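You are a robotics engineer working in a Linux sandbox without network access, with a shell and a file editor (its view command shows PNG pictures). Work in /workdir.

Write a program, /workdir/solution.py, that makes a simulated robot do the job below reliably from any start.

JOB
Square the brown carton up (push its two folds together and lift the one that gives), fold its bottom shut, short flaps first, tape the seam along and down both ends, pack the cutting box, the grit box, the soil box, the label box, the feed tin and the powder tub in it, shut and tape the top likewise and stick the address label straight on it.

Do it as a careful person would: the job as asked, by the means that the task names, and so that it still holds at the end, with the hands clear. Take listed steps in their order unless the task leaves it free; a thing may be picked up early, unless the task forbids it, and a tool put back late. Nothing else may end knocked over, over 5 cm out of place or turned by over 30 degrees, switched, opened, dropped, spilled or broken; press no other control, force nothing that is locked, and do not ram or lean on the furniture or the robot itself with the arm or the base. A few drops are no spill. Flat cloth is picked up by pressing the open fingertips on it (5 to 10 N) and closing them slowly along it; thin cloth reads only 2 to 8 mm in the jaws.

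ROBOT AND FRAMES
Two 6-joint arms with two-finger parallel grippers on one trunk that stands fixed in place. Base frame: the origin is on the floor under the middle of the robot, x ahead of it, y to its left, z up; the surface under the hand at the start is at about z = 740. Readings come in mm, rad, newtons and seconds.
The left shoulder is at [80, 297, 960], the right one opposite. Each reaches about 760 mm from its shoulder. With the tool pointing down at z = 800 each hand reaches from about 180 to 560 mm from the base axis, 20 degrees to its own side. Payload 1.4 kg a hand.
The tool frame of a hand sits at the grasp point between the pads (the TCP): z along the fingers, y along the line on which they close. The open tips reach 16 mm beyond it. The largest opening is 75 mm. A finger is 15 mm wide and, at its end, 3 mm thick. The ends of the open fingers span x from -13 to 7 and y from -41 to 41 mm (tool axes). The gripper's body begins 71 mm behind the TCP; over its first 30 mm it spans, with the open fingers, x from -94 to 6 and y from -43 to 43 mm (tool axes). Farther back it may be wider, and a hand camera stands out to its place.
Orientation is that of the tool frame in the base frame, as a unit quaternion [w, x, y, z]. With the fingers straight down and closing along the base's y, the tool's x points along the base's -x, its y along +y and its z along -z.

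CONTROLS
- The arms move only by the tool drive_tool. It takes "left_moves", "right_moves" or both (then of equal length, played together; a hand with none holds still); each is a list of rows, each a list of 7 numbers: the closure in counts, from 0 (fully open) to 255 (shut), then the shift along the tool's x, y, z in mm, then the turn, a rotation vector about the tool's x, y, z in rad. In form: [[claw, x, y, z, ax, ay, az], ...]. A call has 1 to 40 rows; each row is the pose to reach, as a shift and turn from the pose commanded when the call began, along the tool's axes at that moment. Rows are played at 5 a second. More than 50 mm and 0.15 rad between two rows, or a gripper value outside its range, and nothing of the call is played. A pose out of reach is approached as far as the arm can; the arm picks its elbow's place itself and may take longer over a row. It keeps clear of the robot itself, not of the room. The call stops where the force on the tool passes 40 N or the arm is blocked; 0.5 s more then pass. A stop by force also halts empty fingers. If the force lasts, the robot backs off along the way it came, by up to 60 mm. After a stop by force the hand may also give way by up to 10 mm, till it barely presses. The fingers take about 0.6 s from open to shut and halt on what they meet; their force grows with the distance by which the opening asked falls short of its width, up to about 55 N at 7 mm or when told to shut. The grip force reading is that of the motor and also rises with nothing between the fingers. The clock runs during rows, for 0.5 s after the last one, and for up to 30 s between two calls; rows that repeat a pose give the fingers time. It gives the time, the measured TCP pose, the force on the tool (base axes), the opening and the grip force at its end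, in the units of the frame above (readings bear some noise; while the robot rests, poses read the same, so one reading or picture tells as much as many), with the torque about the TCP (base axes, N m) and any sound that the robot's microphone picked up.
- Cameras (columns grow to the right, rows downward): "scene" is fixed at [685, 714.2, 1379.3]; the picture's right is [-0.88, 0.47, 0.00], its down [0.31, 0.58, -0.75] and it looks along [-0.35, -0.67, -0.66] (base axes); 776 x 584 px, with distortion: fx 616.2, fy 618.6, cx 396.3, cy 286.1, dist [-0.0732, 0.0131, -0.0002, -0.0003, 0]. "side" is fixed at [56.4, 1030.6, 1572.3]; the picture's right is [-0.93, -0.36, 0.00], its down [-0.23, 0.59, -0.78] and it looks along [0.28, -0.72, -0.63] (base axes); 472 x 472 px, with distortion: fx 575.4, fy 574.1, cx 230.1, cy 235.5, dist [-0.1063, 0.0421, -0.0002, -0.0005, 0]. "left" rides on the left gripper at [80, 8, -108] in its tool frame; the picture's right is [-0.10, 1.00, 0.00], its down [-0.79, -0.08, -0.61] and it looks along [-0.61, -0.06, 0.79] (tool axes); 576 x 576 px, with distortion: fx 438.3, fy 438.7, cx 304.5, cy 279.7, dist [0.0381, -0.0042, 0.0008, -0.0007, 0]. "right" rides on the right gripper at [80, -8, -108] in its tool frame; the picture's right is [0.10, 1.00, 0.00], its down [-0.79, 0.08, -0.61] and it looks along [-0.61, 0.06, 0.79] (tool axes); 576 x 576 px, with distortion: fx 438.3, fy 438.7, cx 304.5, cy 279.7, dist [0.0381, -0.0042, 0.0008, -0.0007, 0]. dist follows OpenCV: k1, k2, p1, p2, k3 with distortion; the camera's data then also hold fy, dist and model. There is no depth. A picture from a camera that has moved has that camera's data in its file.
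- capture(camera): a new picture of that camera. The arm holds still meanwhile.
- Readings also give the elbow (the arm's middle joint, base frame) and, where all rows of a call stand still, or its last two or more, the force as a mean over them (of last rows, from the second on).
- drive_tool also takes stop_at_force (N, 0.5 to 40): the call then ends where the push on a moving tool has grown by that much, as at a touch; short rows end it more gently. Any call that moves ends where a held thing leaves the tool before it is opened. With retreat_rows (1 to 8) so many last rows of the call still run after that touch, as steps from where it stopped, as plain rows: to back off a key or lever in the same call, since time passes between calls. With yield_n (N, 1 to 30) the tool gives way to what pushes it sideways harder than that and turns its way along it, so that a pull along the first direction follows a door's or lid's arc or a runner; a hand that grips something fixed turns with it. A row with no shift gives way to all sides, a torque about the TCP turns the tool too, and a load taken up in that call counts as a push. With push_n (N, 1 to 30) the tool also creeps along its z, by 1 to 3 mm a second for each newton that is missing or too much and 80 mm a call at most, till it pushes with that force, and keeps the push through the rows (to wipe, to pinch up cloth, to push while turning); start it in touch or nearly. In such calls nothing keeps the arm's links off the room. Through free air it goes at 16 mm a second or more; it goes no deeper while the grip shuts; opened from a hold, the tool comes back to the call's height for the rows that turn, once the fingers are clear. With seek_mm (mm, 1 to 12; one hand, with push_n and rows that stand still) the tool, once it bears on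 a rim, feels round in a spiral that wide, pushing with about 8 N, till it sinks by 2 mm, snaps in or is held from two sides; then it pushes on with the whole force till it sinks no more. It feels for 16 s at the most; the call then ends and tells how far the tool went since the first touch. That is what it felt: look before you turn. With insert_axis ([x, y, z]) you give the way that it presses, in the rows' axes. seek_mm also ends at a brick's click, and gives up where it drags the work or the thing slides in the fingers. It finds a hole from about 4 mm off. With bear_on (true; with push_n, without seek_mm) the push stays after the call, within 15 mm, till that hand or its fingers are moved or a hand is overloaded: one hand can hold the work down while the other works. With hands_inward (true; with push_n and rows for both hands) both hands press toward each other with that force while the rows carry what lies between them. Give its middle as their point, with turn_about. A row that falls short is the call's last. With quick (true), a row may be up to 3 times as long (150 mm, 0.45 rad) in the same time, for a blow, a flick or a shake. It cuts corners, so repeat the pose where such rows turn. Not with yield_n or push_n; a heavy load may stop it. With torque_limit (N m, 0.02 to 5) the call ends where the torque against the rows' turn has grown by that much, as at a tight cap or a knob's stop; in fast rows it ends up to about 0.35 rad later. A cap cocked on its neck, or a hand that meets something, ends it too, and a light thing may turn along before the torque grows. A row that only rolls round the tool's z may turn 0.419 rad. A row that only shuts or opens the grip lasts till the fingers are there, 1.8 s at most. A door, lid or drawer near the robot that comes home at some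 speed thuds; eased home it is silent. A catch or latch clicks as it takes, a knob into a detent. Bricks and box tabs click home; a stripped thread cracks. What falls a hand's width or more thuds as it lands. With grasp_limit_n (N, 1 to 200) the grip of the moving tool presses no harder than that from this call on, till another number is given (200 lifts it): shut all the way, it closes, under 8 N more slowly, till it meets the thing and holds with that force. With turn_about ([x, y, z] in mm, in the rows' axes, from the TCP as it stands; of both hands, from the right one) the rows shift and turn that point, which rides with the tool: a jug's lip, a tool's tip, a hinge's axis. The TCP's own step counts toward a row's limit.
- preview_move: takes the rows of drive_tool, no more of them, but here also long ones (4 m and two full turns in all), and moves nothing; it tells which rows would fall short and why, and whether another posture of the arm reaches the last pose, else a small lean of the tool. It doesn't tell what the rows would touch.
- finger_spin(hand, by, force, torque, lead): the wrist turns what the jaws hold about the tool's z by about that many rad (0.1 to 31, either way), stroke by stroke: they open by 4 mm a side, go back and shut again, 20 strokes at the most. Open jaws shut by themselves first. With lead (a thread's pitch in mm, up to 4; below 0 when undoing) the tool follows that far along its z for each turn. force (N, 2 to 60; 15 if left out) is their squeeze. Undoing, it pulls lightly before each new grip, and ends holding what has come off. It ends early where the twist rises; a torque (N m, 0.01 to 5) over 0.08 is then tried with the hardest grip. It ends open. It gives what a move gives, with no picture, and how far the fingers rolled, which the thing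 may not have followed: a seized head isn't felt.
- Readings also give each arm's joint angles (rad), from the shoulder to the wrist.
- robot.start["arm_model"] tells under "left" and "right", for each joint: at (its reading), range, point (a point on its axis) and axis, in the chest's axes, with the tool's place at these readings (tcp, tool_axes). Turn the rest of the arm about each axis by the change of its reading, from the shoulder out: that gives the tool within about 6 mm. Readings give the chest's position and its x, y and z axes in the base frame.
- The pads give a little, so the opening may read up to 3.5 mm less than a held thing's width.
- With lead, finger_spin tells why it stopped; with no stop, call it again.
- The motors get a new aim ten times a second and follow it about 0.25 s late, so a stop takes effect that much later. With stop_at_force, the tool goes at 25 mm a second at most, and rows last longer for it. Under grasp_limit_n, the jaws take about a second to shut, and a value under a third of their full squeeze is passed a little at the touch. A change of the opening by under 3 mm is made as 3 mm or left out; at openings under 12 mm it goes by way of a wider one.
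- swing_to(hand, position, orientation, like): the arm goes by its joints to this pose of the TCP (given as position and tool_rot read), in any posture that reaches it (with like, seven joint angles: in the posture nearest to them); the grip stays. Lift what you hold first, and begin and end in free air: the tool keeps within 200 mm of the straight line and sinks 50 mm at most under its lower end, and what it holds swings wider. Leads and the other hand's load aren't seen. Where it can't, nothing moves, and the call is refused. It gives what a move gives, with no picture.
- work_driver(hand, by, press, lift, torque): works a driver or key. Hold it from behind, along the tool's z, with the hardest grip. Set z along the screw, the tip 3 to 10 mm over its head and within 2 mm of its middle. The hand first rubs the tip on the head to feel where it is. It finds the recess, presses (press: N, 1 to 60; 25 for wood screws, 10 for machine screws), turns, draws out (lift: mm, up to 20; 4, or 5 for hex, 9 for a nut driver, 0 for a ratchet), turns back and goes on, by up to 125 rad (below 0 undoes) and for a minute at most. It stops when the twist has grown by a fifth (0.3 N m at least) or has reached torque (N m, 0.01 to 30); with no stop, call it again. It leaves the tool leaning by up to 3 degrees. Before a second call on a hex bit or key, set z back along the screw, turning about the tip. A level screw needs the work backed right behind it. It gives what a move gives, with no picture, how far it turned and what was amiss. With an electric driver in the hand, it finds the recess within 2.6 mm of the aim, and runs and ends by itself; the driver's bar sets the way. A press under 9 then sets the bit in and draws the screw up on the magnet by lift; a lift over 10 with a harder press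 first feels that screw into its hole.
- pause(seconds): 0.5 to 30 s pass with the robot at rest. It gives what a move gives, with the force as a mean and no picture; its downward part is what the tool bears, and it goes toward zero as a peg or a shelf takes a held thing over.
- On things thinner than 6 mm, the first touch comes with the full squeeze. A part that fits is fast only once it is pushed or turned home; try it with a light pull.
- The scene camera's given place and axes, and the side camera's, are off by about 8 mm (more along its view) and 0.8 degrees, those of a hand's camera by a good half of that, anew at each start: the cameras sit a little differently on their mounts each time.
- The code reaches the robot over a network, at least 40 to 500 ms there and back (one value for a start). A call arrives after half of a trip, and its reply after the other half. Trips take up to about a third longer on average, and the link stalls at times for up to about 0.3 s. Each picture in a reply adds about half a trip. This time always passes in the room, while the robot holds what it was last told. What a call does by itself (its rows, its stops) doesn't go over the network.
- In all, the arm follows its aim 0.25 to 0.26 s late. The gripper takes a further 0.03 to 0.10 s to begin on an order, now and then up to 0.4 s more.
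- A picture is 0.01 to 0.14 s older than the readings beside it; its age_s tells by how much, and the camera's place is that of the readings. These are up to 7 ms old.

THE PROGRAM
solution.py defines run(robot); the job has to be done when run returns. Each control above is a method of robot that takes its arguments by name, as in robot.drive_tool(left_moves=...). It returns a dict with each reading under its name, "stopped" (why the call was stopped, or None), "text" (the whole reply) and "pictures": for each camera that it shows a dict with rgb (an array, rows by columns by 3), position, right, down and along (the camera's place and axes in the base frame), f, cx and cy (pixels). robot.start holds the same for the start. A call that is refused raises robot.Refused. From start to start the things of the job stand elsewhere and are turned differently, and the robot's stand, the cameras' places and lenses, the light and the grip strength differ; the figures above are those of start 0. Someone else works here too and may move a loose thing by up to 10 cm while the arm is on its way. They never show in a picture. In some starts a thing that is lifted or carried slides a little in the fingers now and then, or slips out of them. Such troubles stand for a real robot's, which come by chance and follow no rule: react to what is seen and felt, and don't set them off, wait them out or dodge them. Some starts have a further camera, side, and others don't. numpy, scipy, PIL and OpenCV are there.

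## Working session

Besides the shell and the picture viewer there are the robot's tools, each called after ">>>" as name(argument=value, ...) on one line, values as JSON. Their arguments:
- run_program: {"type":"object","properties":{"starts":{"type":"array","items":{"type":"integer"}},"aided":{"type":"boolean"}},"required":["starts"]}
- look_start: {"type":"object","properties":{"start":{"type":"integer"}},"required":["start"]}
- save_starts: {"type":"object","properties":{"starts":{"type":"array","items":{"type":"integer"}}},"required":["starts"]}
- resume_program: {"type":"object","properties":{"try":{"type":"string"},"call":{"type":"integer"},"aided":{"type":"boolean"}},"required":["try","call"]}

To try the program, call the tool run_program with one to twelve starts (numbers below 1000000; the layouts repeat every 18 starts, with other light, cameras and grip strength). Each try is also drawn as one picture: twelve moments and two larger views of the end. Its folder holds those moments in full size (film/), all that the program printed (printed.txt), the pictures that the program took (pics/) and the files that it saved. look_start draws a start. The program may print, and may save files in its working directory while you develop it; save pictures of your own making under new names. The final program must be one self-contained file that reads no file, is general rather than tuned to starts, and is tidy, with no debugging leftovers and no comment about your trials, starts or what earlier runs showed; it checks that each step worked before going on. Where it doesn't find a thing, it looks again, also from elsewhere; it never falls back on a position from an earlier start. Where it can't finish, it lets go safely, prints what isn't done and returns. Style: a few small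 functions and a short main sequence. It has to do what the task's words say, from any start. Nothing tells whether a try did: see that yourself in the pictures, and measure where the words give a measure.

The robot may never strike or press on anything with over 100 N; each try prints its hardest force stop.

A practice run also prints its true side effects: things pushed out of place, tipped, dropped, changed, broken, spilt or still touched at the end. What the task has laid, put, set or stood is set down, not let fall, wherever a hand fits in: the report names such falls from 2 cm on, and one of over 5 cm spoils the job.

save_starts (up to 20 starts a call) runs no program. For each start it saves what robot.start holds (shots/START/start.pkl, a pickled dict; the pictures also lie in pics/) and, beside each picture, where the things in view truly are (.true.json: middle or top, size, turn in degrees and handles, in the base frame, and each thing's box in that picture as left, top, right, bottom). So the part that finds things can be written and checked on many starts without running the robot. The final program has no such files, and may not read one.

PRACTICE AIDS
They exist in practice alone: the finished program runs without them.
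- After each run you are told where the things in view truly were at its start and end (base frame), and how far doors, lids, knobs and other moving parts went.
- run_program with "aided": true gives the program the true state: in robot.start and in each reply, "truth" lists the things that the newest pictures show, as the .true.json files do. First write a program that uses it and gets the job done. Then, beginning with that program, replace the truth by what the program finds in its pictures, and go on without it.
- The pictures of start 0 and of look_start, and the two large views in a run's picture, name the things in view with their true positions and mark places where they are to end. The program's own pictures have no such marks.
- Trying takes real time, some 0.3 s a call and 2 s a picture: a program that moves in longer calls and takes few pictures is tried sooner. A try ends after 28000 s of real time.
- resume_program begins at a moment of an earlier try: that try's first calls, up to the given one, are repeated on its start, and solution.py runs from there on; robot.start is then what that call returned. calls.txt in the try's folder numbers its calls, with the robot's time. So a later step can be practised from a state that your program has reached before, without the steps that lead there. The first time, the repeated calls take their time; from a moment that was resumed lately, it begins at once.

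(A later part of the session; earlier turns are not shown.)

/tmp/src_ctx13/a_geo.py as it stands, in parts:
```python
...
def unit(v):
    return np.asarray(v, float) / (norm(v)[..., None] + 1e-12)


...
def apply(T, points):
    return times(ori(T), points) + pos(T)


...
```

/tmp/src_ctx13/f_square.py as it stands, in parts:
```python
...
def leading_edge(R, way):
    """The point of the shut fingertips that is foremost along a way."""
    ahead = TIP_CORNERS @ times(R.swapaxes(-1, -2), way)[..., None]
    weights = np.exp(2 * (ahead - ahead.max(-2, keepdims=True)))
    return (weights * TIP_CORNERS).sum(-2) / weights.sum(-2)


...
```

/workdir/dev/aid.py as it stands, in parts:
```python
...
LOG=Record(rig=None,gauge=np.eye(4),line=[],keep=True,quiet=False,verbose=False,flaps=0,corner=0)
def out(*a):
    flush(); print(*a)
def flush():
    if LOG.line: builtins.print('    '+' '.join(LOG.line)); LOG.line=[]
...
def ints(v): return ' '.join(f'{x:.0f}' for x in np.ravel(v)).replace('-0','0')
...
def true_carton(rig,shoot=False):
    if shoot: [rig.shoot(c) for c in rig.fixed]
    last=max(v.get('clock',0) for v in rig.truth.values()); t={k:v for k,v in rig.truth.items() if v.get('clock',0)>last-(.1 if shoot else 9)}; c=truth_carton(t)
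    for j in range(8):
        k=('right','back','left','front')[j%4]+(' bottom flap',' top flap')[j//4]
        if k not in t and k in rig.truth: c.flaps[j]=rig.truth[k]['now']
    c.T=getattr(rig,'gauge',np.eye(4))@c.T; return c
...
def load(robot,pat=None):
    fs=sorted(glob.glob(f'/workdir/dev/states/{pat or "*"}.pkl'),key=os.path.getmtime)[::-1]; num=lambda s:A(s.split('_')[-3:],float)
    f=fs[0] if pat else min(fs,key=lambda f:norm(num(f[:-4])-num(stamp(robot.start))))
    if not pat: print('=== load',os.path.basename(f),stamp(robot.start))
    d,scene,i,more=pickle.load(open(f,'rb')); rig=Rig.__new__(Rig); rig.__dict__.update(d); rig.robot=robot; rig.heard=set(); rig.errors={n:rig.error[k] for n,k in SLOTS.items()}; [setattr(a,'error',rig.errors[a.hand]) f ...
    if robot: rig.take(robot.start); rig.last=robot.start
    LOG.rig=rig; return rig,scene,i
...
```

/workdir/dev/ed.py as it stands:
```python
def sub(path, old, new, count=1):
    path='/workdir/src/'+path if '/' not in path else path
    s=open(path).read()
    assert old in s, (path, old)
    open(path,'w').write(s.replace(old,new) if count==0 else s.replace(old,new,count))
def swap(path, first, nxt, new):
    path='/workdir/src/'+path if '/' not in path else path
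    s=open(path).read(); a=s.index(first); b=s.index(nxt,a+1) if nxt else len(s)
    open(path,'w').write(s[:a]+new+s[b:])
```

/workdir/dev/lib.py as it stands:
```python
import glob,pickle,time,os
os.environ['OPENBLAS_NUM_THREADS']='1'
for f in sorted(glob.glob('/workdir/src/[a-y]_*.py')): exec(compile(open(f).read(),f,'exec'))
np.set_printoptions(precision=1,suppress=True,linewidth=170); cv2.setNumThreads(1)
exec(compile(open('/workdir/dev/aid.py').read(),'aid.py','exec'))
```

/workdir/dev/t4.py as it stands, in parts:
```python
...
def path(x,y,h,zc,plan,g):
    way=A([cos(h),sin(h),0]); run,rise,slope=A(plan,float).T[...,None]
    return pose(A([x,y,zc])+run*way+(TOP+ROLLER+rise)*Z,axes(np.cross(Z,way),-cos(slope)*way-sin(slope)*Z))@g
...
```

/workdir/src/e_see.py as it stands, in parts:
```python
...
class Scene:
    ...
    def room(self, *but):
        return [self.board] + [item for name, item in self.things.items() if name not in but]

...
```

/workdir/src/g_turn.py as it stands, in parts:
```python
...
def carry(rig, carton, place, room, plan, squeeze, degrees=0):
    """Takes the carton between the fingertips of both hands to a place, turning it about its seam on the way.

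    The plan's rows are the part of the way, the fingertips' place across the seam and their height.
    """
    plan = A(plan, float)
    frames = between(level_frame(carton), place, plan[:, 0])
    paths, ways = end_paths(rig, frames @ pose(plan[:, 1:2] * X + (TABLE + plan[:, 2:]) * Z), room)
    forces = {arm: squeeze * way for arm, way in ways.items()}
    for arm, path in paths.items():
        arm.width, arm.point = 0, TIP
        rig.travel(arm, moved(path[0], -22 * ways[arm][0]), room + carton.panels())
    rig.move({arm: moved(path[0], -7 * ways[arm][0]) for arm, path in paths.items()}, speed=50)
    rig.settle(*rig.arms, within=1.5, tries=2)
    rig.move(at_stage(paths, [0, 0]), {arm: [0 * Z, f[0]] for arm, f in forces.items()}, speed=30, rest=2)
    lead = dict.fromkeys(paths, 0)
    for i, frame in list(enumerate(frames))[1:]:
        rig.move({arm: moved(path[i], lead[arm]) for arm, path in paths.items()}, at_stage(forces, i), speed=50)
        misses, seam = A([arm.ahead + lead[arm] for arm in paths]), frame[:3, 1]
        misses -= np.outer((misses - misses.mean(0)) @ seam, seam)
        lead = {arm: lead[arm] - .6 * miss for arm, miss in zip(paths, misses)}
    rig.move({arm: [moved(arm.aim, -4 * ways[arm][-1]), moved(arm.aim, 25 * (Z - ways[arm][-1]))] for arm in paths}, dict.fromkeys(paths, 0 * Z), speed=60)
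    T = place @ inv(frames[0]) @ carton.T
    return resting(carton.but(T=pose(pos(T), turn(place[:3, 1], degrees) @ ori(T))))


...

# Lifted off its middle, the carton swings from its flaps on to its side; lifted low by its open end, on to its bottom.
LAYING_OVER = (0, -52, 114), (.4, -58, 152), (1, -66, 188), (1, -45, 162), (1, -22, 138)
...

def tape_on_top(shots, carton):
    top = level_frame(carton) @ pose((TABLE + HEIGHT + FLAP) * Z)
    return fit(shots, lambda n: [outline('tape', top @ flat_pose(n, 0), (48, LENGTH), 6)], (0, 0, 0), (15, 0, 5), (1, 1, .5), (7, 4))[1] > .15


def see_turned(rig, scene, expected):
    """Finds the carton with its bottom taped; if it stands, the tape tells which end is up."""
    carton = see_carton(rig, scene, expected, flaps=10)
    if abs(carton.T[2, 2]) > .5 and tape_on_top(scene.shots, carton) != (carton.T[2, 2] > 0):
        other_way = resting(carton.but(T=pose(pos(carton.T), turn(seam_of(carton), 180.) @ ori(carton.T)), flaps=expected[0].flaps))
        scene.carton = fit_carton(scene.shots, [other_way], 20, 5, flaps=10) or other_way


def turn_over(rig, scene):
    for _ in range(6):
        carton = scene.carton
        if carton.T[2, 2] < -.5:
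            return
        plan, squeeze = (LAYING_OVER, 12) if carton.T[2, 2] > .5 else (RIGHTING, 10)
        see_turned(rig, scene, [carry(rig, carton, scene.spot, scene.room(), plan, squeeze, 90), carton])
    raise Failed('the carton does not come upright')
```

>>> resume_program(try="118_start4", call=238, aided=true)

```text
start 4: the program ran to its end; ended at 520 s after 55 calls; force stops 0; side effects: pk carton left top is still touched; picture: runs/119_start4/film.png
truly, at the start (base frame, mm): brown carton middle [427.0, -56.0, 742.0], turned -83.0 degrees; cutting box middle [509.0, 241.0, 760.0], turned 22.0 degrees; brown carton inside top [383.0, -62.0, 828.0], turned -83.0 degrees; grit box middle [430.0, 145.0, 759.0], turned 157.0 degrees; soil box middle [635.0, 305.0, 760.0], turned -121.0 degrees; label box middle [516.0, 332.0, 752.0], turned -4.0 degrees; feed tin middle [683.0, 80.0, 759.0], turned 33.0 degrees; powder tub middle [594.0, 162.0, 760.0], turned 90.0 degrees; address label middle [814.0, -263.0, 815.0], turned -83.0 degrees; brown carton left bottom flap middle [333.0, -33.0, 749.0], turned to 0.0 degrees (shut 90.0, open 0.0); brown carton front bottom flap middle [334.0, -68.0, 742.0], turned to 0.0 degrees (shut 90.0, open 0.0); brown carton left wall middle [422.0, -21.0, 749.0], turned to 2.0 degrees (shut 90.0, open 0.0); brown carton back bottom flap middle [356.0, -237.0, 752.0], turned to 0.0 degrees (shut 90.0, open 0.0); brown carton right bottom flap middle [364.0, -271.0, 745.0], turned to -0.0 degrees (shut 90.0, open 0.0); brown carton back wall middle [449.0, -225.0, 752.0], turned to 178.0 degrees (shut 90.0, open 0.0); brown carton left top flap middle [512.0, -10.0, 749.0], turned to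 0.0 degrees (shut 90.0, open 0.0)
truly, at the end (base frame, mm): brown carton middle [328.0, -71.0, 918.0], turned -38.0 degrees; cutting box middle [509.0, 241.0, 760.0], turned 22.0 degrees; brown carton inside top [378.0, -35.0, 842.0], turned -38.0 degrees; grit box middle [403.0, 159.0, 759.0], turned -179.0 degrees; soil box middle [635.0, 305.0, 760.0], turned -121.0 degrees; label box middle [516.0, 332.0, 752.0], turned -4.0 degrees; feed tin middle [683.0, 80.0, 759.0], turned 33.0 degrees; powder tub middle [594.0, 162.0, 760.0], turned 90.0 degrees; address label middle [814.0, -263.0, 815.0], turned -83.0 degrees; brown carton front top flap middle [274.0, -147.0, 902.0], turned to 0.1 degrees (shut 90.0, open 0.0); brown carton right top flap middle [393.0, -214.0, 847.0], turned to -0.0 degrees (shut 90.0, open 0.0); brown carton front bottom flap middle [369.0, -31.0, 885.0], turned to 90.2 degrees (shut 90.0, open 0.0); brown carton right wall middle [444.0, -142.0, 862.0], turned to 92.1 degrees (shut 90.0, open 0.0); brown carton left bottom flap middle [316.0, 14.0, 822.0], turned to 91.5 degrees (shut 90.0, open 0.0); brown carton right bottom flap middle [437.0, -79.0, 862.0], turned to 90.0 degrees (shut 90.0, open 0.0); brown carton left wall middle [256.0, 3.0, 806.0], turned to 92.1 degrees (shut 90.0, open 0.0)
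truly, parts that move: brown carton left bottom flap turns from 90 (shut) to 0 (open) degrees: 0 at the start, 0 to 96.7 on the way, 91.5 at the end; brown carton front bottom flap turns from 90 (shut) to 0 (open) degrees: 0 at the start, -1.5 to 90.4 on the way, 90.2 at the end; brown carton left wall turns from 90 (shut) to 0 (open) degrees: 2 at the start, 2 to 92.1 on the way, 92.1 at the end; brown carton back bottom flap turns from 90 (shut) to 0 (open) degrees: 0 at the start, -1.4 to 90.4 on the way, 90.2 at the end; brown carton right bottom flap turns from 90 (shut) to 0 (open) degrees: -0 at the start, -0 to 96.7 on the way, 90 at the end; brown carton back wall turns from 90 (shut) to 0 (open) degrees: 178 at the start, 87.9 to 178 on the way, 87.9 at the end; brown carton left top flap turns from 90 (shut) to 0 (open) degrees: 0 at the start, 0 to 0 on the way, 0 at the end; brown carton back top flap turns from 90 (shut) to 0 (open) degrees: -0.8 at the start, -0.8 to 0.9 on the way, 0.9 at the end
```

```bash
cd /workdir; cat dev/log*.txt | cut -c1-630
```

```text
=== load 04-2274_5_238_450.80_299.5_503.1.pkl 450.80_298.2_502.7
    :17@3,156 :119@-78,120 8:90@-46,88(-0,2) 7:90@-46,88(1,-1) 6:90@-46,88(-0,0) 5:90@-46,88(1,-1) 4:90@-46,88(-1,1) 3:90@-46,88(-0,-1) :90@-43,88 :90@-38,88
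  c281 at 345 -69 h142 k92 f[90 90 92 90 0 0 0 0] | guess 77 9 -6 r18 | seen 11 6 -6 r17 k-7 q42/4
  c287 at 345 -70 h142 k92 f[90 90 92 90 0 0 0 0] | guess 77 10 -6 r17 | seen 11 7 -6 r17 k-6 q37/8
  c293 at 345 -70 h142 k92 f[90 90 92 90 0 0 0 0] | guess 77 10 -6 r17 | seen 11 6 -6 r17 k-7 q37/12
Traceback (most recent call last):
  File "solution.py", line 7, in run
    exp.run(robot)
    ~~~~~~~^^^^^^^
  File "/workdir/dev/exp.py", line 22, in run
    see_turned(rig, scene, [carry(rig, carton, scene.spot, scene.room(), plan, squeeze, 90), carton]); flush()
    ~~~~~~~~~~^^^^^^^^^^^^^^^^^^^^^^^^^^^^^^^^^^^^^^^^^^^^^^^^^^^^^^^^^^^^^^^^^^^^^^^^^^^^^^^^^^^^^^^
  File "/workdir/src/g_turn.py", line 133, in see_turned
    carton = see_carton(rig, scene, expected, flaps=10)
  File "/workdir/src/e_see.py", line 236, in see_carton
    scene.carton = seek(rig, scene, 'carton', pos(scene.carton.T), lambda shots: fit_carton(shots, expected, **doubts), arms=arms)
                   ~~~~^^^^^^^^^^^^^^^^^^^^^^^^^^^^^^^^^^^^^^^^^^^^^^^^^^^^^^^^^^^^^^^^^^^^^^^^^^^^^^^^^^^^^^^^^^^^^^^^^^^^^^^^^^^
  File "/workdir/src/e_see.py", line 221, in seek
    raise Failed(f'the {what} is not seen')
lib.Failed: the carton is not seen
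```

```bash
cd /workdir; cat > dev/exp.py <<'E'
from lib import *
import lib
def run(robot):
    rig,scene,i=load(robot); LOG.quiet=True; _move=Rig.move; n=[0]
    def state(s,forces):
        t=true_carton(rig,True); L=scene.spot; R=ori(L).T@ori(t.T); p=ori(L).T@(pos(t.T)-pos(L)); sx=R[:,0]*np.sign(R[1,0])
        tips=[apply(inv(t.T),apply(a.T,leading_edge(ori(a.T),unit(forces[a])))) for a in rig.arms]
        out(f'{np.degrees(np.arctan2(R[0,2],R[2,2])):.0f}@{p[0]:.0f},{p[1]:.0f},{p[2]-TABLE:.0f} yaw{57*sx[0]:.0f} tilt{57*sx[2]:.0f}',*[f'| {ints(q)} e{ints(ori(L).T@a.ahead)} F{ints(ori(L).T@a.felt)}' for a,q in zip(rig.arms,tips)],ints(t.flaps[4:]))
    def move(s,paths,forces=None,**k):
        r=_move(s,paths,forces,**k)
        if len(paths)==2 and forces and k.get('speed') in (30,50): state(s,{a:np.reshape(f,(-1,3))[-1] for a,f in forces.items()})
        return r
    Rig.move=move
    for _ in range(2):
        carton=scene.carton
        if carton.T[2,2]<-.5: break
        plan, squeeze = (LAYING_OVER, 7) if carton.T[2, 2] > .5 else (RIGHTING, 6)
        plan=A(plan,float); plan=np.stack([np.interp(np.arange(0,4.1,.5),range(5),c) for c in plan.T],1)
        see_turned(rig, scene, [carry(rig, carton, scene.spot, scene.room(), plan, squeeze, 90), carton]); flush()
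E
rm -f dev/log* pics/a.png
```

```text
(no output)
```

>>> resume_program(try="118_start4", call=238, aided=true)

```text
start 4: the program ran to its end; ended at 525 s after 81 calls; force stops 1, the hardest at 40 N; side effects: none; picture: runs/120_start4/film.png
truly, at the start (base frame, mm): brown carton middle [427.0, -56.0, 742.0], turned -83.0 degrees; cutting box middle [509.0, 241.0, 760.0], turned 22.0 degrees; brown carton inside top [383.0, -62.0, 828.0], turned -83.0 degrees; grit box middle [430.0, 145.0, 759.0], turned 157.0 degrees; soil box middle [635.0, 305.0, 760.0], turned -121.0 degrees; label box middle [516.0, 332.0, 752.0], turned -4.0 degrees; feed tin middle [683.0, 80.0, 759.0], turned 33.0 degrees; powder tub middle [594.0, 162.0, 760.0], turned 90.0 degrees; address label middle [814.0, -263.0, 815.0], turned -83.0 degrees; brown carton left bottom flap middle [333.0, -33.0, 749.0], turned to 0.0 degrees (shut 90.0, open 0.0); brown carton front bottom flap middle [334.0, -68.0, 742.0], turned to 0.0 degrees (shut 90.0, open 0.0); brown carton left wall middle [422.0, -21.0, 749.0], turned to 2.0 degrees (shut 90.0, open 0.0); brown carton back bottom flap middle [356.0, -237.0, 752.0], turned to 0.0 degrees (shut 90.0, open 0.0); brown carton right bottom flap middle [364.0, -271.0, 745.0], turned to -0.0 degrees (shut 90.0, open 0.0); brown carton back wall middle [449.0, -225.0, 752.0], turned to 178.0 degrees (shut 90.0, open 0.0); brown carton left top flap middle [512.0, -10.0, 749.0], turned to 0.0 degrees (shut 90.0, open 0.0)
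truly, at the end (base frame, mm): brown carton middle [485.0, 11.0, 792.0], turned -38.0 degrees; cutting box middle [509.0, 241.0, 760.0], turned 22.0 degrees; brown carton inside top [432.0, -58.0, 748.0], turned -38.0 degrees; grit box middle [403.0, 159.0, 759.0], turned -179.0 degrees; soil box middle [635.0, 305.0, 760.0], turned -121.0 degrees; label box middle [516.0, 332.0, 752.0], turned -4.0 degrees; feed tin middle [683.0, 80.0, 759.0], turned 33.0 degrees; powder tub middle [594.0, 162.0, 760.0], turned 90.0 degrees; address label middle [814.0, -263.0, 815.0], turned -83.0 degrees; brown carton left top flap middle [333.0, 18.0, 882.0], turned to 0.1 degrees (shut 90.0, open 0.0); brown carton back top flap middle [375.0, -122.0, 886.0], turned to 1.0 degrees (shut 90.0, open 0.0); brown carton front top flap middle [485.0, 11.0, 886.0], turned to -0.0 degrees (shut 90.0, open 0.0); brown carton left wall middle [333.0, 18.0, 792.0], turned to 92.1 degrees (shut 90.0, open 0.0); brown carton back wall middle [374.0, -123.0, 792.0], turned to 87.9 degrees (shut 90.0, open 0.0); brown carton right top flap middle [526.0, -130.0, 882.0], turned to 0.6 degrees (shut 90.0, open 0.0); brown carton left bottom flap middle [366.0, -10.0, 746.0], turned to 90.0 degrees (shut 90.0, open 0.0)
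truly, parts that move: brown carton left bottom flap turns from 90 (shut) to 0 (open) degrees: 0 at the start, 0 to 93.6 on the way, 90 at the end; brown carton front bottom flap turns from 90 (shut) to 0 (open) degrees: 0 at the start, 0 to 90.3 on the way, 90.2 at the end; brown carton left wall turns from 90 (shut) to 0 (open) degrees: 2 at the start, 2 to 92.1 on the way, 92.1 at the end; brown carton back bottom flap turns from 90 (shut) to 0 (open) degrees: 0 at the start, 0 to 90.3 on the way, 90.2 at the end; brown carton right bottom flap turns from 90 (shut) to 0 (open) degrees: -0 at the start, -0 to 91.5 on the way, 89.9 at the end; brown carton back wall turns from 90 (shut) to 0 (open) degrees: 178 at the start, 87.9 to 178 on the way, 87.9 at the end; brown carton left top flap turns from 90 (shut) to 0 (open) degrees: 0 at the start, 0 to 0.1 on the way, 0.1 at the end; brown carton right wall turns from 90 (shut) to 0 (open) degrees: 92.1 at the start, 92.1 to 92.1 on the way, 92.1 at the end
```

```bash
cd /workdir; cat dev/log*.txt | cut -c1-230 | head -30
```

```text
=== load 04-2274_5_238_450.80_299.5_503.1.pkl 450.80_298.2_502.7
-0@-1,-4,137 yaw-3 tilt-0 | -119 -49 -23 e2 -1 0 F-1 8 1 | 123 -50 -23 e-1 3 0 F1 -9 -1 0 0 0 0
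5@0,-4,143 yaw0 tilt-0 | -119 -60 -12 e0 -1 3 F-2 5 -2 | 124 -50 -22 e-3 3 -8 F2 -7 -3 0 0 0 0
13@3,-4,157 yaw1 tilt-2 | -118 -63 -14 e2 -2 2 F0 6 -4 | 124 -50 -21 e-1 2 -5 F1 -5 -2 0 0 0 0
33@-2,-1,162 yaw0 tilt-0 | -118 -59 -24 e1 -2 5 F1 8 -4 | 124 -51 -21 e1 2 -2 F2 -12 -2 0 0 0 0
88@-46,17,90 yaw-1 tilt-0 | -100 -105 -17 e0 -6 10 F0 0 -4 | 132 -99 -23 e-2 8 -3 F1 -4 -1 0 0 0 0
90@-45,17,89 yaw-1 tilt-0 | -88 -110 -5 e4 -19 31 F0 0 2 | 109 -94 -13 e-3 31 4 F-1 6 1 0 0 0 0
90@-44,16,88 yaw-2 tilt-0 | -76 -105 1 e2 -29 52 F-1 0 4 | 112 -93 -4 e0 31 20 F-2 3 3 0 0 0 0
90@-43,16,88 yaw-2 tilt-0 | -68 -100 8 e-2 -39 82 F-1 1 7 | 109 -91 8 e2 33 41 F-2 0 8 0 0 0 0
90@-40,9,89 yaw-4 tilt-0 | -69 -100 4 e2 0 -2 F0 0 0 | 102 -96 9 e0 1 0 F1 -6 -1 1 0 0 0
  c280 at 389 -84 h142 k92 f[90 90 92 90 1 0 0 0] | guess 33 24 0 r4 | seen 2 0 0 r0 k1 q71/4
90@-40,9,89 yaw-4 tilt-0 | -122 39 -42 e2 1 -3 F0 9 2 | 120 38 -44 e0 5 -1 F1 -8 -1 1 0 0 0
98@-30,7,96 yaw-4 tilt1 | -122 38 -42 e0 -1 1 F-1 5 -1 | 121 37 -44 e0 3 0 F0 -6 -2 1 0 0 0
107@-18,6,99 yaw-4 tilt-0 | -122 37 -43 e0 -1 1 F-1 5 -2 | 120 38 -46 e0 4 0 F2 -9 -2 1 0 0 0
123@-2,3,102 yaw-2 tilt-0 | -122 37 -45 e0 -2 2 F-1 6 -3 | 120 42 -46 e-2 3 -2 F1 -6 -4 1 1 0 0
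-176@-17,4,59 yaw-5 tilt-0 | -121 30 -53 e0 -2 3 F-1 5 -4 | 121 43 -50 e0 3 -2 F0 -7 -3 1 1 0 0
-177@-8,2,58 yaw-5 tilt-1 | -121 27 -52 e-2 -2 4 F0 7 2 | 120 43 -49 e0 2 1 F-2 -1 1 1 1 0 0
-179@3,1,54 yaw-4 tilt-0 | -122 26 -52 e-2 -2 5 F-2 8 0 | 120 43 -49 e-1 2 0 F-2 -2 1 1 1 0 0
180@4,0,52 yaw-4 tilt-0 | -122 26 -47 e-3 -4 10 F-1 7 4 | 120 41 -48 e1 1 6 F-1 -3 3 1 1 0 0
-180@5,0,52 yaw-4 tilt0 | -122 27 -35 e-4 -5 12 F-1 7 4 | 121 41 -40 e4 0 11 F1 -6 2 1 1 0 0
  c319 at 425 -56 h142 k92 f[90 90 90 90 1 1 0 0] | guess -3 -4 0 r4 | seen 2 0 0 r0 k0 f[0 0 2 1] q70/4
```

```bash
cd /workdir; sed -i 's/for _ in range(2):/for _ in range(1):/; s/np.arange(0,4.1,.5)/[0,.5,1,1.5,1.75,2,3,4]/' dev/exp.py; rm -f dev/log*
```

```text
(no output)
```

>>> resume_program(try="116_start5", call=278, aided=true)

```text
start 5: the program ran to its end; ended at 574 s after 36 calls; force stops 0; side effects: none; picture: runs/121_start5/film.png
truly, at the start (base frame, mm): brown carton middle [450.0, -51.0, 742.0], turned -115.0 degrees; cutting box middle [375.0, 316.0, 760.0], turned -102.0 degrees; brown carton inside top [410.0, -32.0, 828.0], turned -115.0 degrees; grit box middle [418.0, 154.0, 759.0], turned 144.0 degrees; soil box middle [567.0, 254.0, 760.0], turned 174.0 degrees; label box middle [483.0, 375.0, 752.0], turned -17.0 degrees; feed tin middle [619.0, 29.0, 759.0], turned 3.0 degrees; powder tub middle [556.0, 147.0, 760.0], turned 39.0 degrees; address label middle [745.0, -257.0, 815.0], turned -80.0 degrees; brown carton back bottom flap middle [293.0, -165.0, 752.0], turned to 0.0 degrees (shut 90.0, open 0.0); brown carton front bottom flap middle [365.0, -11.0, 742.0], turned to 0.0 degrees (shut 90.0, open 0.0); brown carton right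 bottom flap middle [282.0, -198.0, 745.0], turned to -0.0 degrees (shut 90.0, open 0.0); brown carton left bottom flap middle [384.0, 19.0, 749.0], turned to 0.0 degrees (shut 90.0, open 0.0); brown carton back wall middle [378.0, -205.0, 752.0], turned to 178.0 degrees (shut 90.0, open 0.0); brown carton right wall middle [363.0, -237.0, 745.0], turned to 2.0 degrees (shut 90.0, open 0.0); brown carton left wall middle [465.0, -19.0, 749.0], turned to 2.0 degrees (shut 90.0, open 0.0)
truly, at the end (base frame, mm): brown carton middle [418.0, -68.0, 915.0], turned -40.0 degrees; cutting box middle [375.0, 316.0, 760.0], turned -102.0 degrees; brown carton inside top [446.0, -34.0, 829.0], turned -40.0 degrees; grit box middle [417.0, 155.0, 759.0], turned 145.0 degrees; soil box middle [567.0, 254.0, 760.0], turned 174.0 degrees; label box middle [483.0, 375.0, 752.0], turned -17.0 degrees; feed tin middle [455.0, 238.0, 759.0], turned 64.0 degrees; powder tub middle [556.0, 147.0, 760.0], turned 39.0 degrees; address label middle [745.0, -257.0, 815.0], turned -80.0 degrees; brown carton front top flap middle [357.0, -140.0, 915.0], turned to 0.8 degrees (shut 90.0, open 0.0); brown carton left wall middle [322.0, 12.0, 829.0], turned to 92.1 degrees (shut 90.0, open 0.0); brown carton left top flap middle [265.0, -58.0, 828.0], turned to 1.0 degrees (shut 90.0, open 0.0); brown carton left bottom flap middle [384.0, 19.0, 827.0], turned to 91.5 degrees (shut 90.0, open 0.0); brown carton front bottom flap middle [450.0, -30.0, 872.0], turned to 90.2 degrees (shut 90.0, open 0.0); brown carton right top flap middle [451.0, -214.0, 829.0], turned to -0.0 degrees (shut 90.0, open 0.0); brown carton back bottom flap middle [445.0, -26.0, 785.0], turned to 90.3 degrees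 (shut 90.0, open 0.0)
truly, parts that move: brown carton back bottom flap turns from 90 (shut) to 0 (open) degrees: 0 at the start, -1.7 to 90.4 on the way, 90.3 at the end; brown carton front bottom flap turns from 90 (shut) to 0 (open) degrees: 0 at the start, -6 to 90.4 on the way, 90.2 at the end; brown carton right bottom flap turns from 90 (shut) to 0 (open) degrees: -0 at the start, -0 to 153.2 on the way, 90.1 at the end; brown carton left bottom flap turns from 90 (shut) to 0 (open) degrees: 0 at the start, 0 to 157.6 on the way, 91.5 at the end; brown carton back wall turns from 90 (shut) to 0 (open) degrees: 178 at the start, 45 to 178 on the way, 87.9 at the end; brown carton right wall turns from 90 (shut) to 0 (open) degrees: 2 at the start, 2 to 135 on the way, 92.1 at the end; brown carton left wall turns from 90 (shut) to 0 (open) degrees: 2 at the start, 2 to 96.1 on the way, 92.1 at the end; brown carton back top flap turns from 90 (shut) to 0 (open) degrees: 0 at the start, 0 to 1.2 on the way, 1.2 at the end
```

>>> resume_program(try="116_start6", call=240, aided=true)

```text
start 6: the program ran to its end; ended at 502 s after 36 calls; force stops 0; side effects: none; picture: runs/122_start6/film.png
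truly, at the start (base frame, mm): brown carton middle [325.0, 15.0, 742.0], turned -90.0 degrees; cutting box middle [208.0, 409.0, 760.0], turned 83.0 degrees; brown carton inside top [280.0, 15.0, 828.0], turned -90.0 degrees; grit box middle [230.0, 225.0, 759.0], turned 0.0 degrees; soil box middle [389.0, 348.0, 760.0], turned 179.0 degrees; label box middle [424.0, 193.0, 752.0], turned 152.0 degrees; feed tin middle [524.0, 159.0, 759.0], turned 12.0 degrees; powder tub middle [535.0, 385.0, 760.0], turned 158.0 degrees; address label middle [550.0, -210.0, 815.0], turned -90.0 degrees; brown carton left bottom flap middle [235.0, 50.0, 749.0], turned to 0.0 degrees (shut 90.0, open 0.0); brown carton left wall middle [325.0, 50.0, 749.0], turned to 2.0 degrees (shut 90.0, open 0.0); brown carton front bottom flap middle [231.0, 15.0, 742.0], turned to 0.0 degrees (shut 90.0, open 0.0); brown carton left top flap middle [415.0, 50.0, 749.0], turned to 0.0 degrees (shut 90.0, open 0.0); brown carton front top flap middle [419.0, 15.0, 742.0], turned to 0.0 degrees (shut 90.0, open 0.0); brown carton back bottom flap middle [231.0, -155.0, 752.0], turned to 0.0 degrees (shut 90.0, open 0.0); brown carton back wall middle [325.0, -155.0, 752.0], turned to 178.0 degrees (shut 90.0, open 0.0)
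truly, at the end (base frame, mm): brown carton middle [402.0, -12.0, 915.0], turned -36.0 degrees; cutting box middle [208.0, 409.0, 760.0], turned 83.0 degrees; brown carton inside top [429.0, 24.0, 829.0], turned -36.0 degrees; grit box middle [230.0, 225.0, 759.0], turned 0.0 degrees; soil box middle [389.0, 348.0, 760.0], turned 179.0 degrees; label box middle [424.0, 193.0, 752.0], turned 152.0 degrees; feed tin middle [524.0, 159.0, 759.0], turned 12.0 degrees; powder tub middle [535.0, 385.0, 760.0], turned 158.0 degrees; address label middle [550.0, -210.0, 815.0], turned -90.0 degrees; brown carton front top flap middle [347.0, -87.0, 915.0], turned to 0.8 degrees (shut 90.0, open 0.0); brown carton left wall middle [302.0, 62.0, 829.0], turned to 92.1 degrees (shut 90.0, open 0.0); brown carton left top flap middle [249.0, -11.0, 828.0], turned to 1.4 degrees (shut 90.0, open 0.0); brown carton left bottom flap middle [364.0, 74.0, 827.0], turned to 90.0 degrees (shut 90.0, open 0.0); brown carton front bottom flap middle [432.0, 29.0, 872.0], turned to 90.3 degrees (shut 90.0, open 0.0); brown carton right top flap middle [445.0, -154.0, 829.0], turned to -0.0 degrees (shut 90.0, open 0.0); brown carton back bottom flap middle [427.0, 33.0, 785.0], turned to 90.2 degrees (shut 90.0, open 0.0)
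truly, parts that move: brown carton left bottom flap turns from 90 (shut) to 0 (open) degrees: 0 at the start, 0 to 153.8 on the way, 90 at the end; brown carton left wall turns from 90 (shut) to 0 (open) degrees: 2 at the start, 2 to 100.3 on the way, 92.1 at the end; brown carton front bottom flap turns from 90 (shut) to 0 (open) degrees: 0 at the start, -4.2 to 90.4 on the way, 90.3 at the end; brown carton left top flap turns from 90 (shut) to 0 (open) degrees: 0 at the start, 0 to 1.8 on the way, 1.4 at the end; brown carton front top flap turns from 90 (shut) to 0 (open) degrees: 0 at the start, 0 to 0.8 on the way, 0.8 at the end; brown carton back bottom flap turns from 90 (shut) to 0 (open) degrees: 0 at the start, -1.6 to 90.4 on the way, 90.2 at the end; brown carton back wall turns from 90 (shut) to 0 (open) degrees: 178 at the start, 45 to 178 on the way, 87.9 at the end; brown carton right bottom flap turns from 90 (shut) to 0 (open) degrees: -0 at the start, -0 to 154.2 on the way, 91.7 at the end
```

```bash
cd /workdir; cat dev/log*.txt | cut -c1-230 | head -30
```

```text
=== load 05-1048_5_278_534.90_287.8_490.6.pkl 534.90_287.8_490.7
-0@3,9,137 yaw-2 tilt-0 | -116 -50 -19 e2 -4 3 F-1 9 0 | 124 -51 -21 e-1 3 1 F0 -6 -2 0 0 1 1
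7@2,11,146 yaw-2 tilt-0 | -116 -51 -18 e2 -1 1 F1 6 -3 | 125 -51 -20 e0 5 -1 F1 -6 -2 0 0 1 1
16@-1,9,157 yaw-2 tilt-0 | -115 -52 -17 e1 -2 3 F1 5 -4 | 126 -51 -20 e1 4 0 F1 -9 0 0 0 1 1
27@-6,6,162 yaw-1 tilt-0 | -115 -53 -16 e1 -2 2 F1 6 -3 | 126 -51 -19 e1 4 -2 F1 -7 -1 0 0 1 1
36@-10,5,163 yaw-1 tilt-0 | -115 -54 -16 e1 -3 4 F1 9 -3 | 126 -52 -19 e2 3 -1 F1 -9 -2 0 0 1 1
101@-65,-2,114 yaw-3 tilt-7 | -113 -87 -11 e2 -2 2 F1 4 -4 | 127 -55 -19 e1 3 -2 F1 -5 -3 0 0 1 1
90@-32,-4,99 yaw-3 tilt-5 | -114 -81 -11 e-3 -7 10 F-1 7 1 | 125 -55 -19 e1 -1 2 F1 -9 1 0 0 1 1
90@-8,5,88 yaw-2 tilt-0 | -117 -49 -9 e-2 -5 6 F-1 6 0 | 125 -54 -19 e1 1 5 F0 -6 1 0 0 1 1
  c314 at 403 -63 h140 k92 f[90 90 92 90 0 1 1 1] | guess 9 3 0 r2 | seen 3 0 0 r0 k-0 q74/4
=== load 06-665_5_240_461.50_284.3_496.0.pkl 461.50_284.1_496.1
0@5,-16,137 yaw-3 tilt-0 | -118 -52 -22 e0 -3 1 F0 10 -1 | 123 -51 -26 e-1 3 -3 F1 -10 -1 0 0 0 0
7@4,-11,147 yaw-2 tilt1 | -118 -53 -21 e-1 -1 1 F1 7 -2 | 124 -51 -25 e-1 4 -7 F3 -10 -1 0 0 0 0
19@2,-9,158 yaw-2 tilt0 | -118 -54 -21 e-2 -3 4 F1 5 -3 | 125 -52 -25 e0 2 -5 F1 -6 -2 0 0 0 0
30@-2,-4,163 yaw-1 tilt-0 | -118 -55 -20 e0 -4 6 F-1 6 -4 | 124 -53 -25 e-1 1 -7 F2 -8 -2 0 0 0 1
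40@-6,-1,163 yaw-0 tilt-1 | -118 -55 -21 e1 -4 6 F1 5 -4 | 124 -53 -24 e0 1 -5 F2 -9 0 0 0 0 1
121@-73,-2,113 yaw0 tilt-5 | -117 -75 -37 e1 -2 3 F1 4 -2 | 125 -58 -28 e-1 2 -6 F4 -11 -2 0 0 1 1
95@-24,-2,100 yaw-1 tilt-4 | -118 -69 -30 e-4 -4 6 F-2 7 2 | 124 -55 -26 e1 1 -2 F-1 -4 -1 0 0 1 1
90@2,0,88 yaw-2 tilt-0 | -119 -53 -21 e-3 -7 9 F-2 5 1 | 123 -54 -26 e1 -1 1 F-3 -3 0 0 0 1 1
    c276(392 -8 h143 k92)
```

```bash
cd /workdir; cat > /tmp/e.py <<'E'
import sys; sys.path.insert(0,'/workdir/dev')
from ed import *
swap('g_turn.py','# Lifted off its middle','def tape_on_top','''# Led over the edge of its far flap, the carton rolls on its side; lifted low by its open end, it swings on to its bottom.
LAYING_OVER = (0, -55, 157), (.5, -70, 182), (1, -78, 200), (1, -45, 204), (1, -10, 205), (1, 25, 203), (1, 55, 195), (1, 50, 170), (1, 22, 146)
RIGHTING = (0, -43, 52), (.3, -43, 76), (.7, -38, 98), (1, -32, 110), (1, -30, 100), (1, -30, 90)


''')
sub('g_turn.py','''        plan, squeeze = (LAYING_OVER, 12) if carton.T[2, 2] > .5 else (RIGHTING, 10)
''','''        plan, squeeze = (LAYING_OVER, 7) if carton.T[2, 2] > .5 else (RIGHTING, squeeze - 1)
''')
sub('g_turn.py','''def turn_over(rig, scene):
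    for _ in range(6):''','''def turn_over(rig, scene):
    squeeze = 7
    for _ in range(5):''')
sub('g_turn.py','''        misses, seam = A(''','''        if sum(arm.ahead @ ways[arm][i] for arm in paths) > 25:
            break
        misses, seam = A(''')
E
python3 /tmp/e.py; sed -i 's/for _ in range(1):/for _ in range(2):/; /plan=A(plan,float)/d' dev/exp.py; rm -f dev/log*
```

```text
(no output)
```

>>> resume_program(try="118_start4", call=238, aided=true)

```text
start 4: the program ran to its end; ended at 526 s after 68 calls; force stops 0; side effects: none; picture: runs/123_start4/film.png
truly, at the start (base frame, mm): brown carton middle [427.0, -56.0, 742.0], turned -83.0 degrees; cutting box middle [509.0, 241.0, 760.0], turned 22.0 degrees; brown carton inside top [383.0, -62.0, 828.0], turned -83.0 degrees; grit box middle [430.0, 145.0, 759.0], turned 157.0 degrees; soil box middle [635.0, 305.0, 760.0], turned -121.0 degrees; label box middle [516.0, 332.0, 752.0], turned -4.0 degrees; feed tin middle [683.0, 80.0, 759.0], turned 33.0 degrees; powder tub middle [594.0, 162.0, 760.0], turned 90.0 degrees; address label middle [814.0, -263.0, 815.0], turned -83.0 degrees; brown carton left bottom flap middle [333.0, -33.0, 749.0], turned to 0.0 degrees (shut 90.0, open 0.0); brown carton front bottom flap middle [334.0, -68.0, 742.0], turned to 0.0 degrees (shut 90.0, open 0.0); brown carton left wall middle [422.0, -21.0, 749.0], turned to 2.0 degrees (shut 90.0, open 0.0); brown carton back bottom flap middle [356.0, -237.0, 752.0], turned to 0.0 degrees (shut 90.0, open 0.0); brown carton right bottom flap middle [364.0, -271.0, 745.0], turned to -0.0 degrees (shut 90.0, open 0.0); brown carton back wall middle [449.0, -225.0, 752.0],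 turned to 178.0 degrees (shut 90.0, open 0.0); brown carton left top flap middle [512.0, -10.0, 749.0], turned to 0.0 degrees (shut 90.0, open 0.0)
truly, at the end (base frame, mm): brown carton middle [482.0, 2.0, 792.0], turned -37.0 degrees; cutting box middle [509.0, 241.0, 760.0], turned 22.0 degrees; brown carton inside top [430.0, -67.0, 748.0], turned -37.0 degrees; grit box middle [403.0, 159.0, 759.0], turned -179.0 degrees; soil box middle [635.0, 305.0, 760.0], turned -121.0 degrees; label box middle [516.0, 332.0, 752.0], turned -4.0 degrees; feed tin middle [683.0, 80.0, 759.0], turned 33.0 degrees; powder tub middle [594.0, 162.0, 760.0], turned 90.0 degrees; address label middle [814.0, -263.0, 815.0], turned -83.0 degrees; brown carton left top flap middle [330.0, 9.0, 882.0], turned to -0.7 degrees (shut 90.0, open 0.0); brown carton back top flap middle [373.0, -132.0, 886.0], turned to 0.6 degrees (shut 90.0, open 0.0); brown carton front top flap middle [482.0, 3.0, 886.0], turned to -0.1 degrees (shut 90.0, open 0.0); brown carton left wall middle [330.0, 9.0, 792.0], turned to 92.1 degrees (shut 90.0, open 0.0); brown carton back wall middle [372.0, -132.0, 792.0], turned to 87.9 degrees (shut 90.0, open 0.0); brown carton right top flap middle [524.0, -138.0, 882.0], turned to 1.2 degrees (shut 90.0, open 0.0); brown carton left bottom flap middle [364.0, -19.0, 746.0], turned to 89.9 degrees (shut 90.0, open 0.0)
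truly, parts that move: brown carton left bottom flap turns from 90 (shut) to 0 (open) degrees: 0 at the start, 0 to 93.6 on the way, 89.9 at the end; brown carton front bottom flap turns from 90 (shut) to 0 (open) degrees: 0 at the start, 0 to 90.3 on the way, 90.2 at the end; brown carton left wall turns from 90 (shut) to 0 (open) degrees: 2 at the start, 2 to 92.1 on the way, 92.1 at the end; brown carton back bottom flap turns from 90 (shut) to 0 (open) degrees: 0 at the start, 0 to 90.3 on the way, 90.2 at the end; brown carton right bottom flap turns from 90 (shut) to 0 (open) degrees: -0 at the start, -0 to 91.5 on the way, 89.9 at the end; brown carton back wall turns from 90 (shut) to 0 (open) degrees: 178 at the start, 87.9 to 178 on the way, 87.9 at the end; brown carton left top flap turns from 90 (shut) to 0 (open) degrees: 0 at the start, -2.7 to 0 on the way, -0.7 at the end; brown carton right wall turns from 90 (shut) to 0 (open) degrees: 92.1 at the start, 92.1 to 92.1 on the way, 92.1 at the end
```

```bash
cd /workdir; cat dev/log*.txt | cut -c1-230 | head -30
```

```text
=== load 04-2274_5_238_450.80_299.5_503.1.pkl 450.80_298.2_502.7
    tip:6
0@-1,-2,136 yaw-3 tilt-0 | -118 -55 19 e0 0 -1 F-1 8 1 | 125 -52 23 e0 4 2 F0 -7 -1 0 0 0 0
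4@-14,-3,147 yaw1 tilt-2 | -118 -63 36 e0 -1 0 F0 6 0 | 125 -53 23 e0 3 -4 F2 -7 -2 0 0 0 0
11@-25,1,157 yaw2 tilt-4 | -118 -65 36 e0 0 -3 F1 7 -3 | 125 -53 24 e0 4 -4 F2 -9 -2 0 0 0 0
20@-1,0,162 yaw2 tilt-2 | -118 -64 33 e-2 -1 5 F-2 4 0 | 125 -53 24 e-1 3 0 F-2 -3 0 0 0 0 0
28@27,0,161 yaw1 tilt-0 | -118 -59 26 e-2 -3 9 F-2 5 0 | 125 -52 23 e0 1 0 F-1 -7 1 0 0 0 0
36@54,-1,157 yaw1 tilt-0 | -118 -58 25 e-4 -7 15 F-1 8 3 | 125 -52 23 e-1 -2 2 F-2 -4 1 0 0 0 0
45@79,-4,152 yaw2 tilt-0 | -119 -57 23 e-2 -12 27 F0 8 4 | 124 -51 24 e1 -7 11 F0 -9 1 0 0 -1 0
48@81,-11,149 yaw3 tilt-0 | -119 -53 19 e9 -22 57 F1 12 7 | 123 -40 5 e1 -16 20 F1 -9 3 2 0 -3 0
88@29,2,93 yaw-2 tilt-2 | -120 -44 4 e10 -15 30 F2 7 6 | 122 -32 -15 e-5 -10 -4 F0 -7 1 1 0 -1 0
  c277 at 434 -32 h141 k92 f[90 90 92 90 1 1 -1 0] | guess -12 -28 0 r3 | seen 2 0 0 r0 k1 q76/4
90@28,9,89 yaw-3 tilt0 | -123 36 -39 e1 -1 0 F0 7 0 | 120 38 -43 e-1 4 -1 F2 -9 -2 1 1 -1 0
91@20,9,98 yaw-0 tilt-4 | -122 15 -44 e2 1 -2 F0 8 -1 | 121 38 -42 e-3 4 -6 F1 -5 -1 1 1 -1 0
128@31,0,101 yaw-1 tilt-0 | -122 36 -48 e1 -2 2 F1 6 -3 | 121 36 -43 e0 1 -3 F3 -8 -2 1 1 -1 0
-177@-6,1,58 yaw-3 tilt-0 | -122 22 -52 e2 -2 2 F-1 2 -4 | 121 36 -50 e-2 2 -3 F3 -8 -2 1 1 -1 0
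-180@-3,1,52 yaw-4 tilt0 | -121 21 -51 e-1 -3 5 F-1 6 2 | 120 36 -49 e-2 2 -2 F-3 -2 1 1 1 -1 0
-180@-3,-4,52 yaw-5 tilt0 | -122 24 -50 e-8 -9 16 F-1 8 6 | 120 34 -48 e2 -3 8 F-1 -8 2 1 1 -1 0
  c306 at 422 -65 h143 k92 f[90 90 90 90 1 1 -1 0] | guess 0 5 1 r5 | seen 2 0 1 r0 k0 f[1 1 2 1] q72/4
```

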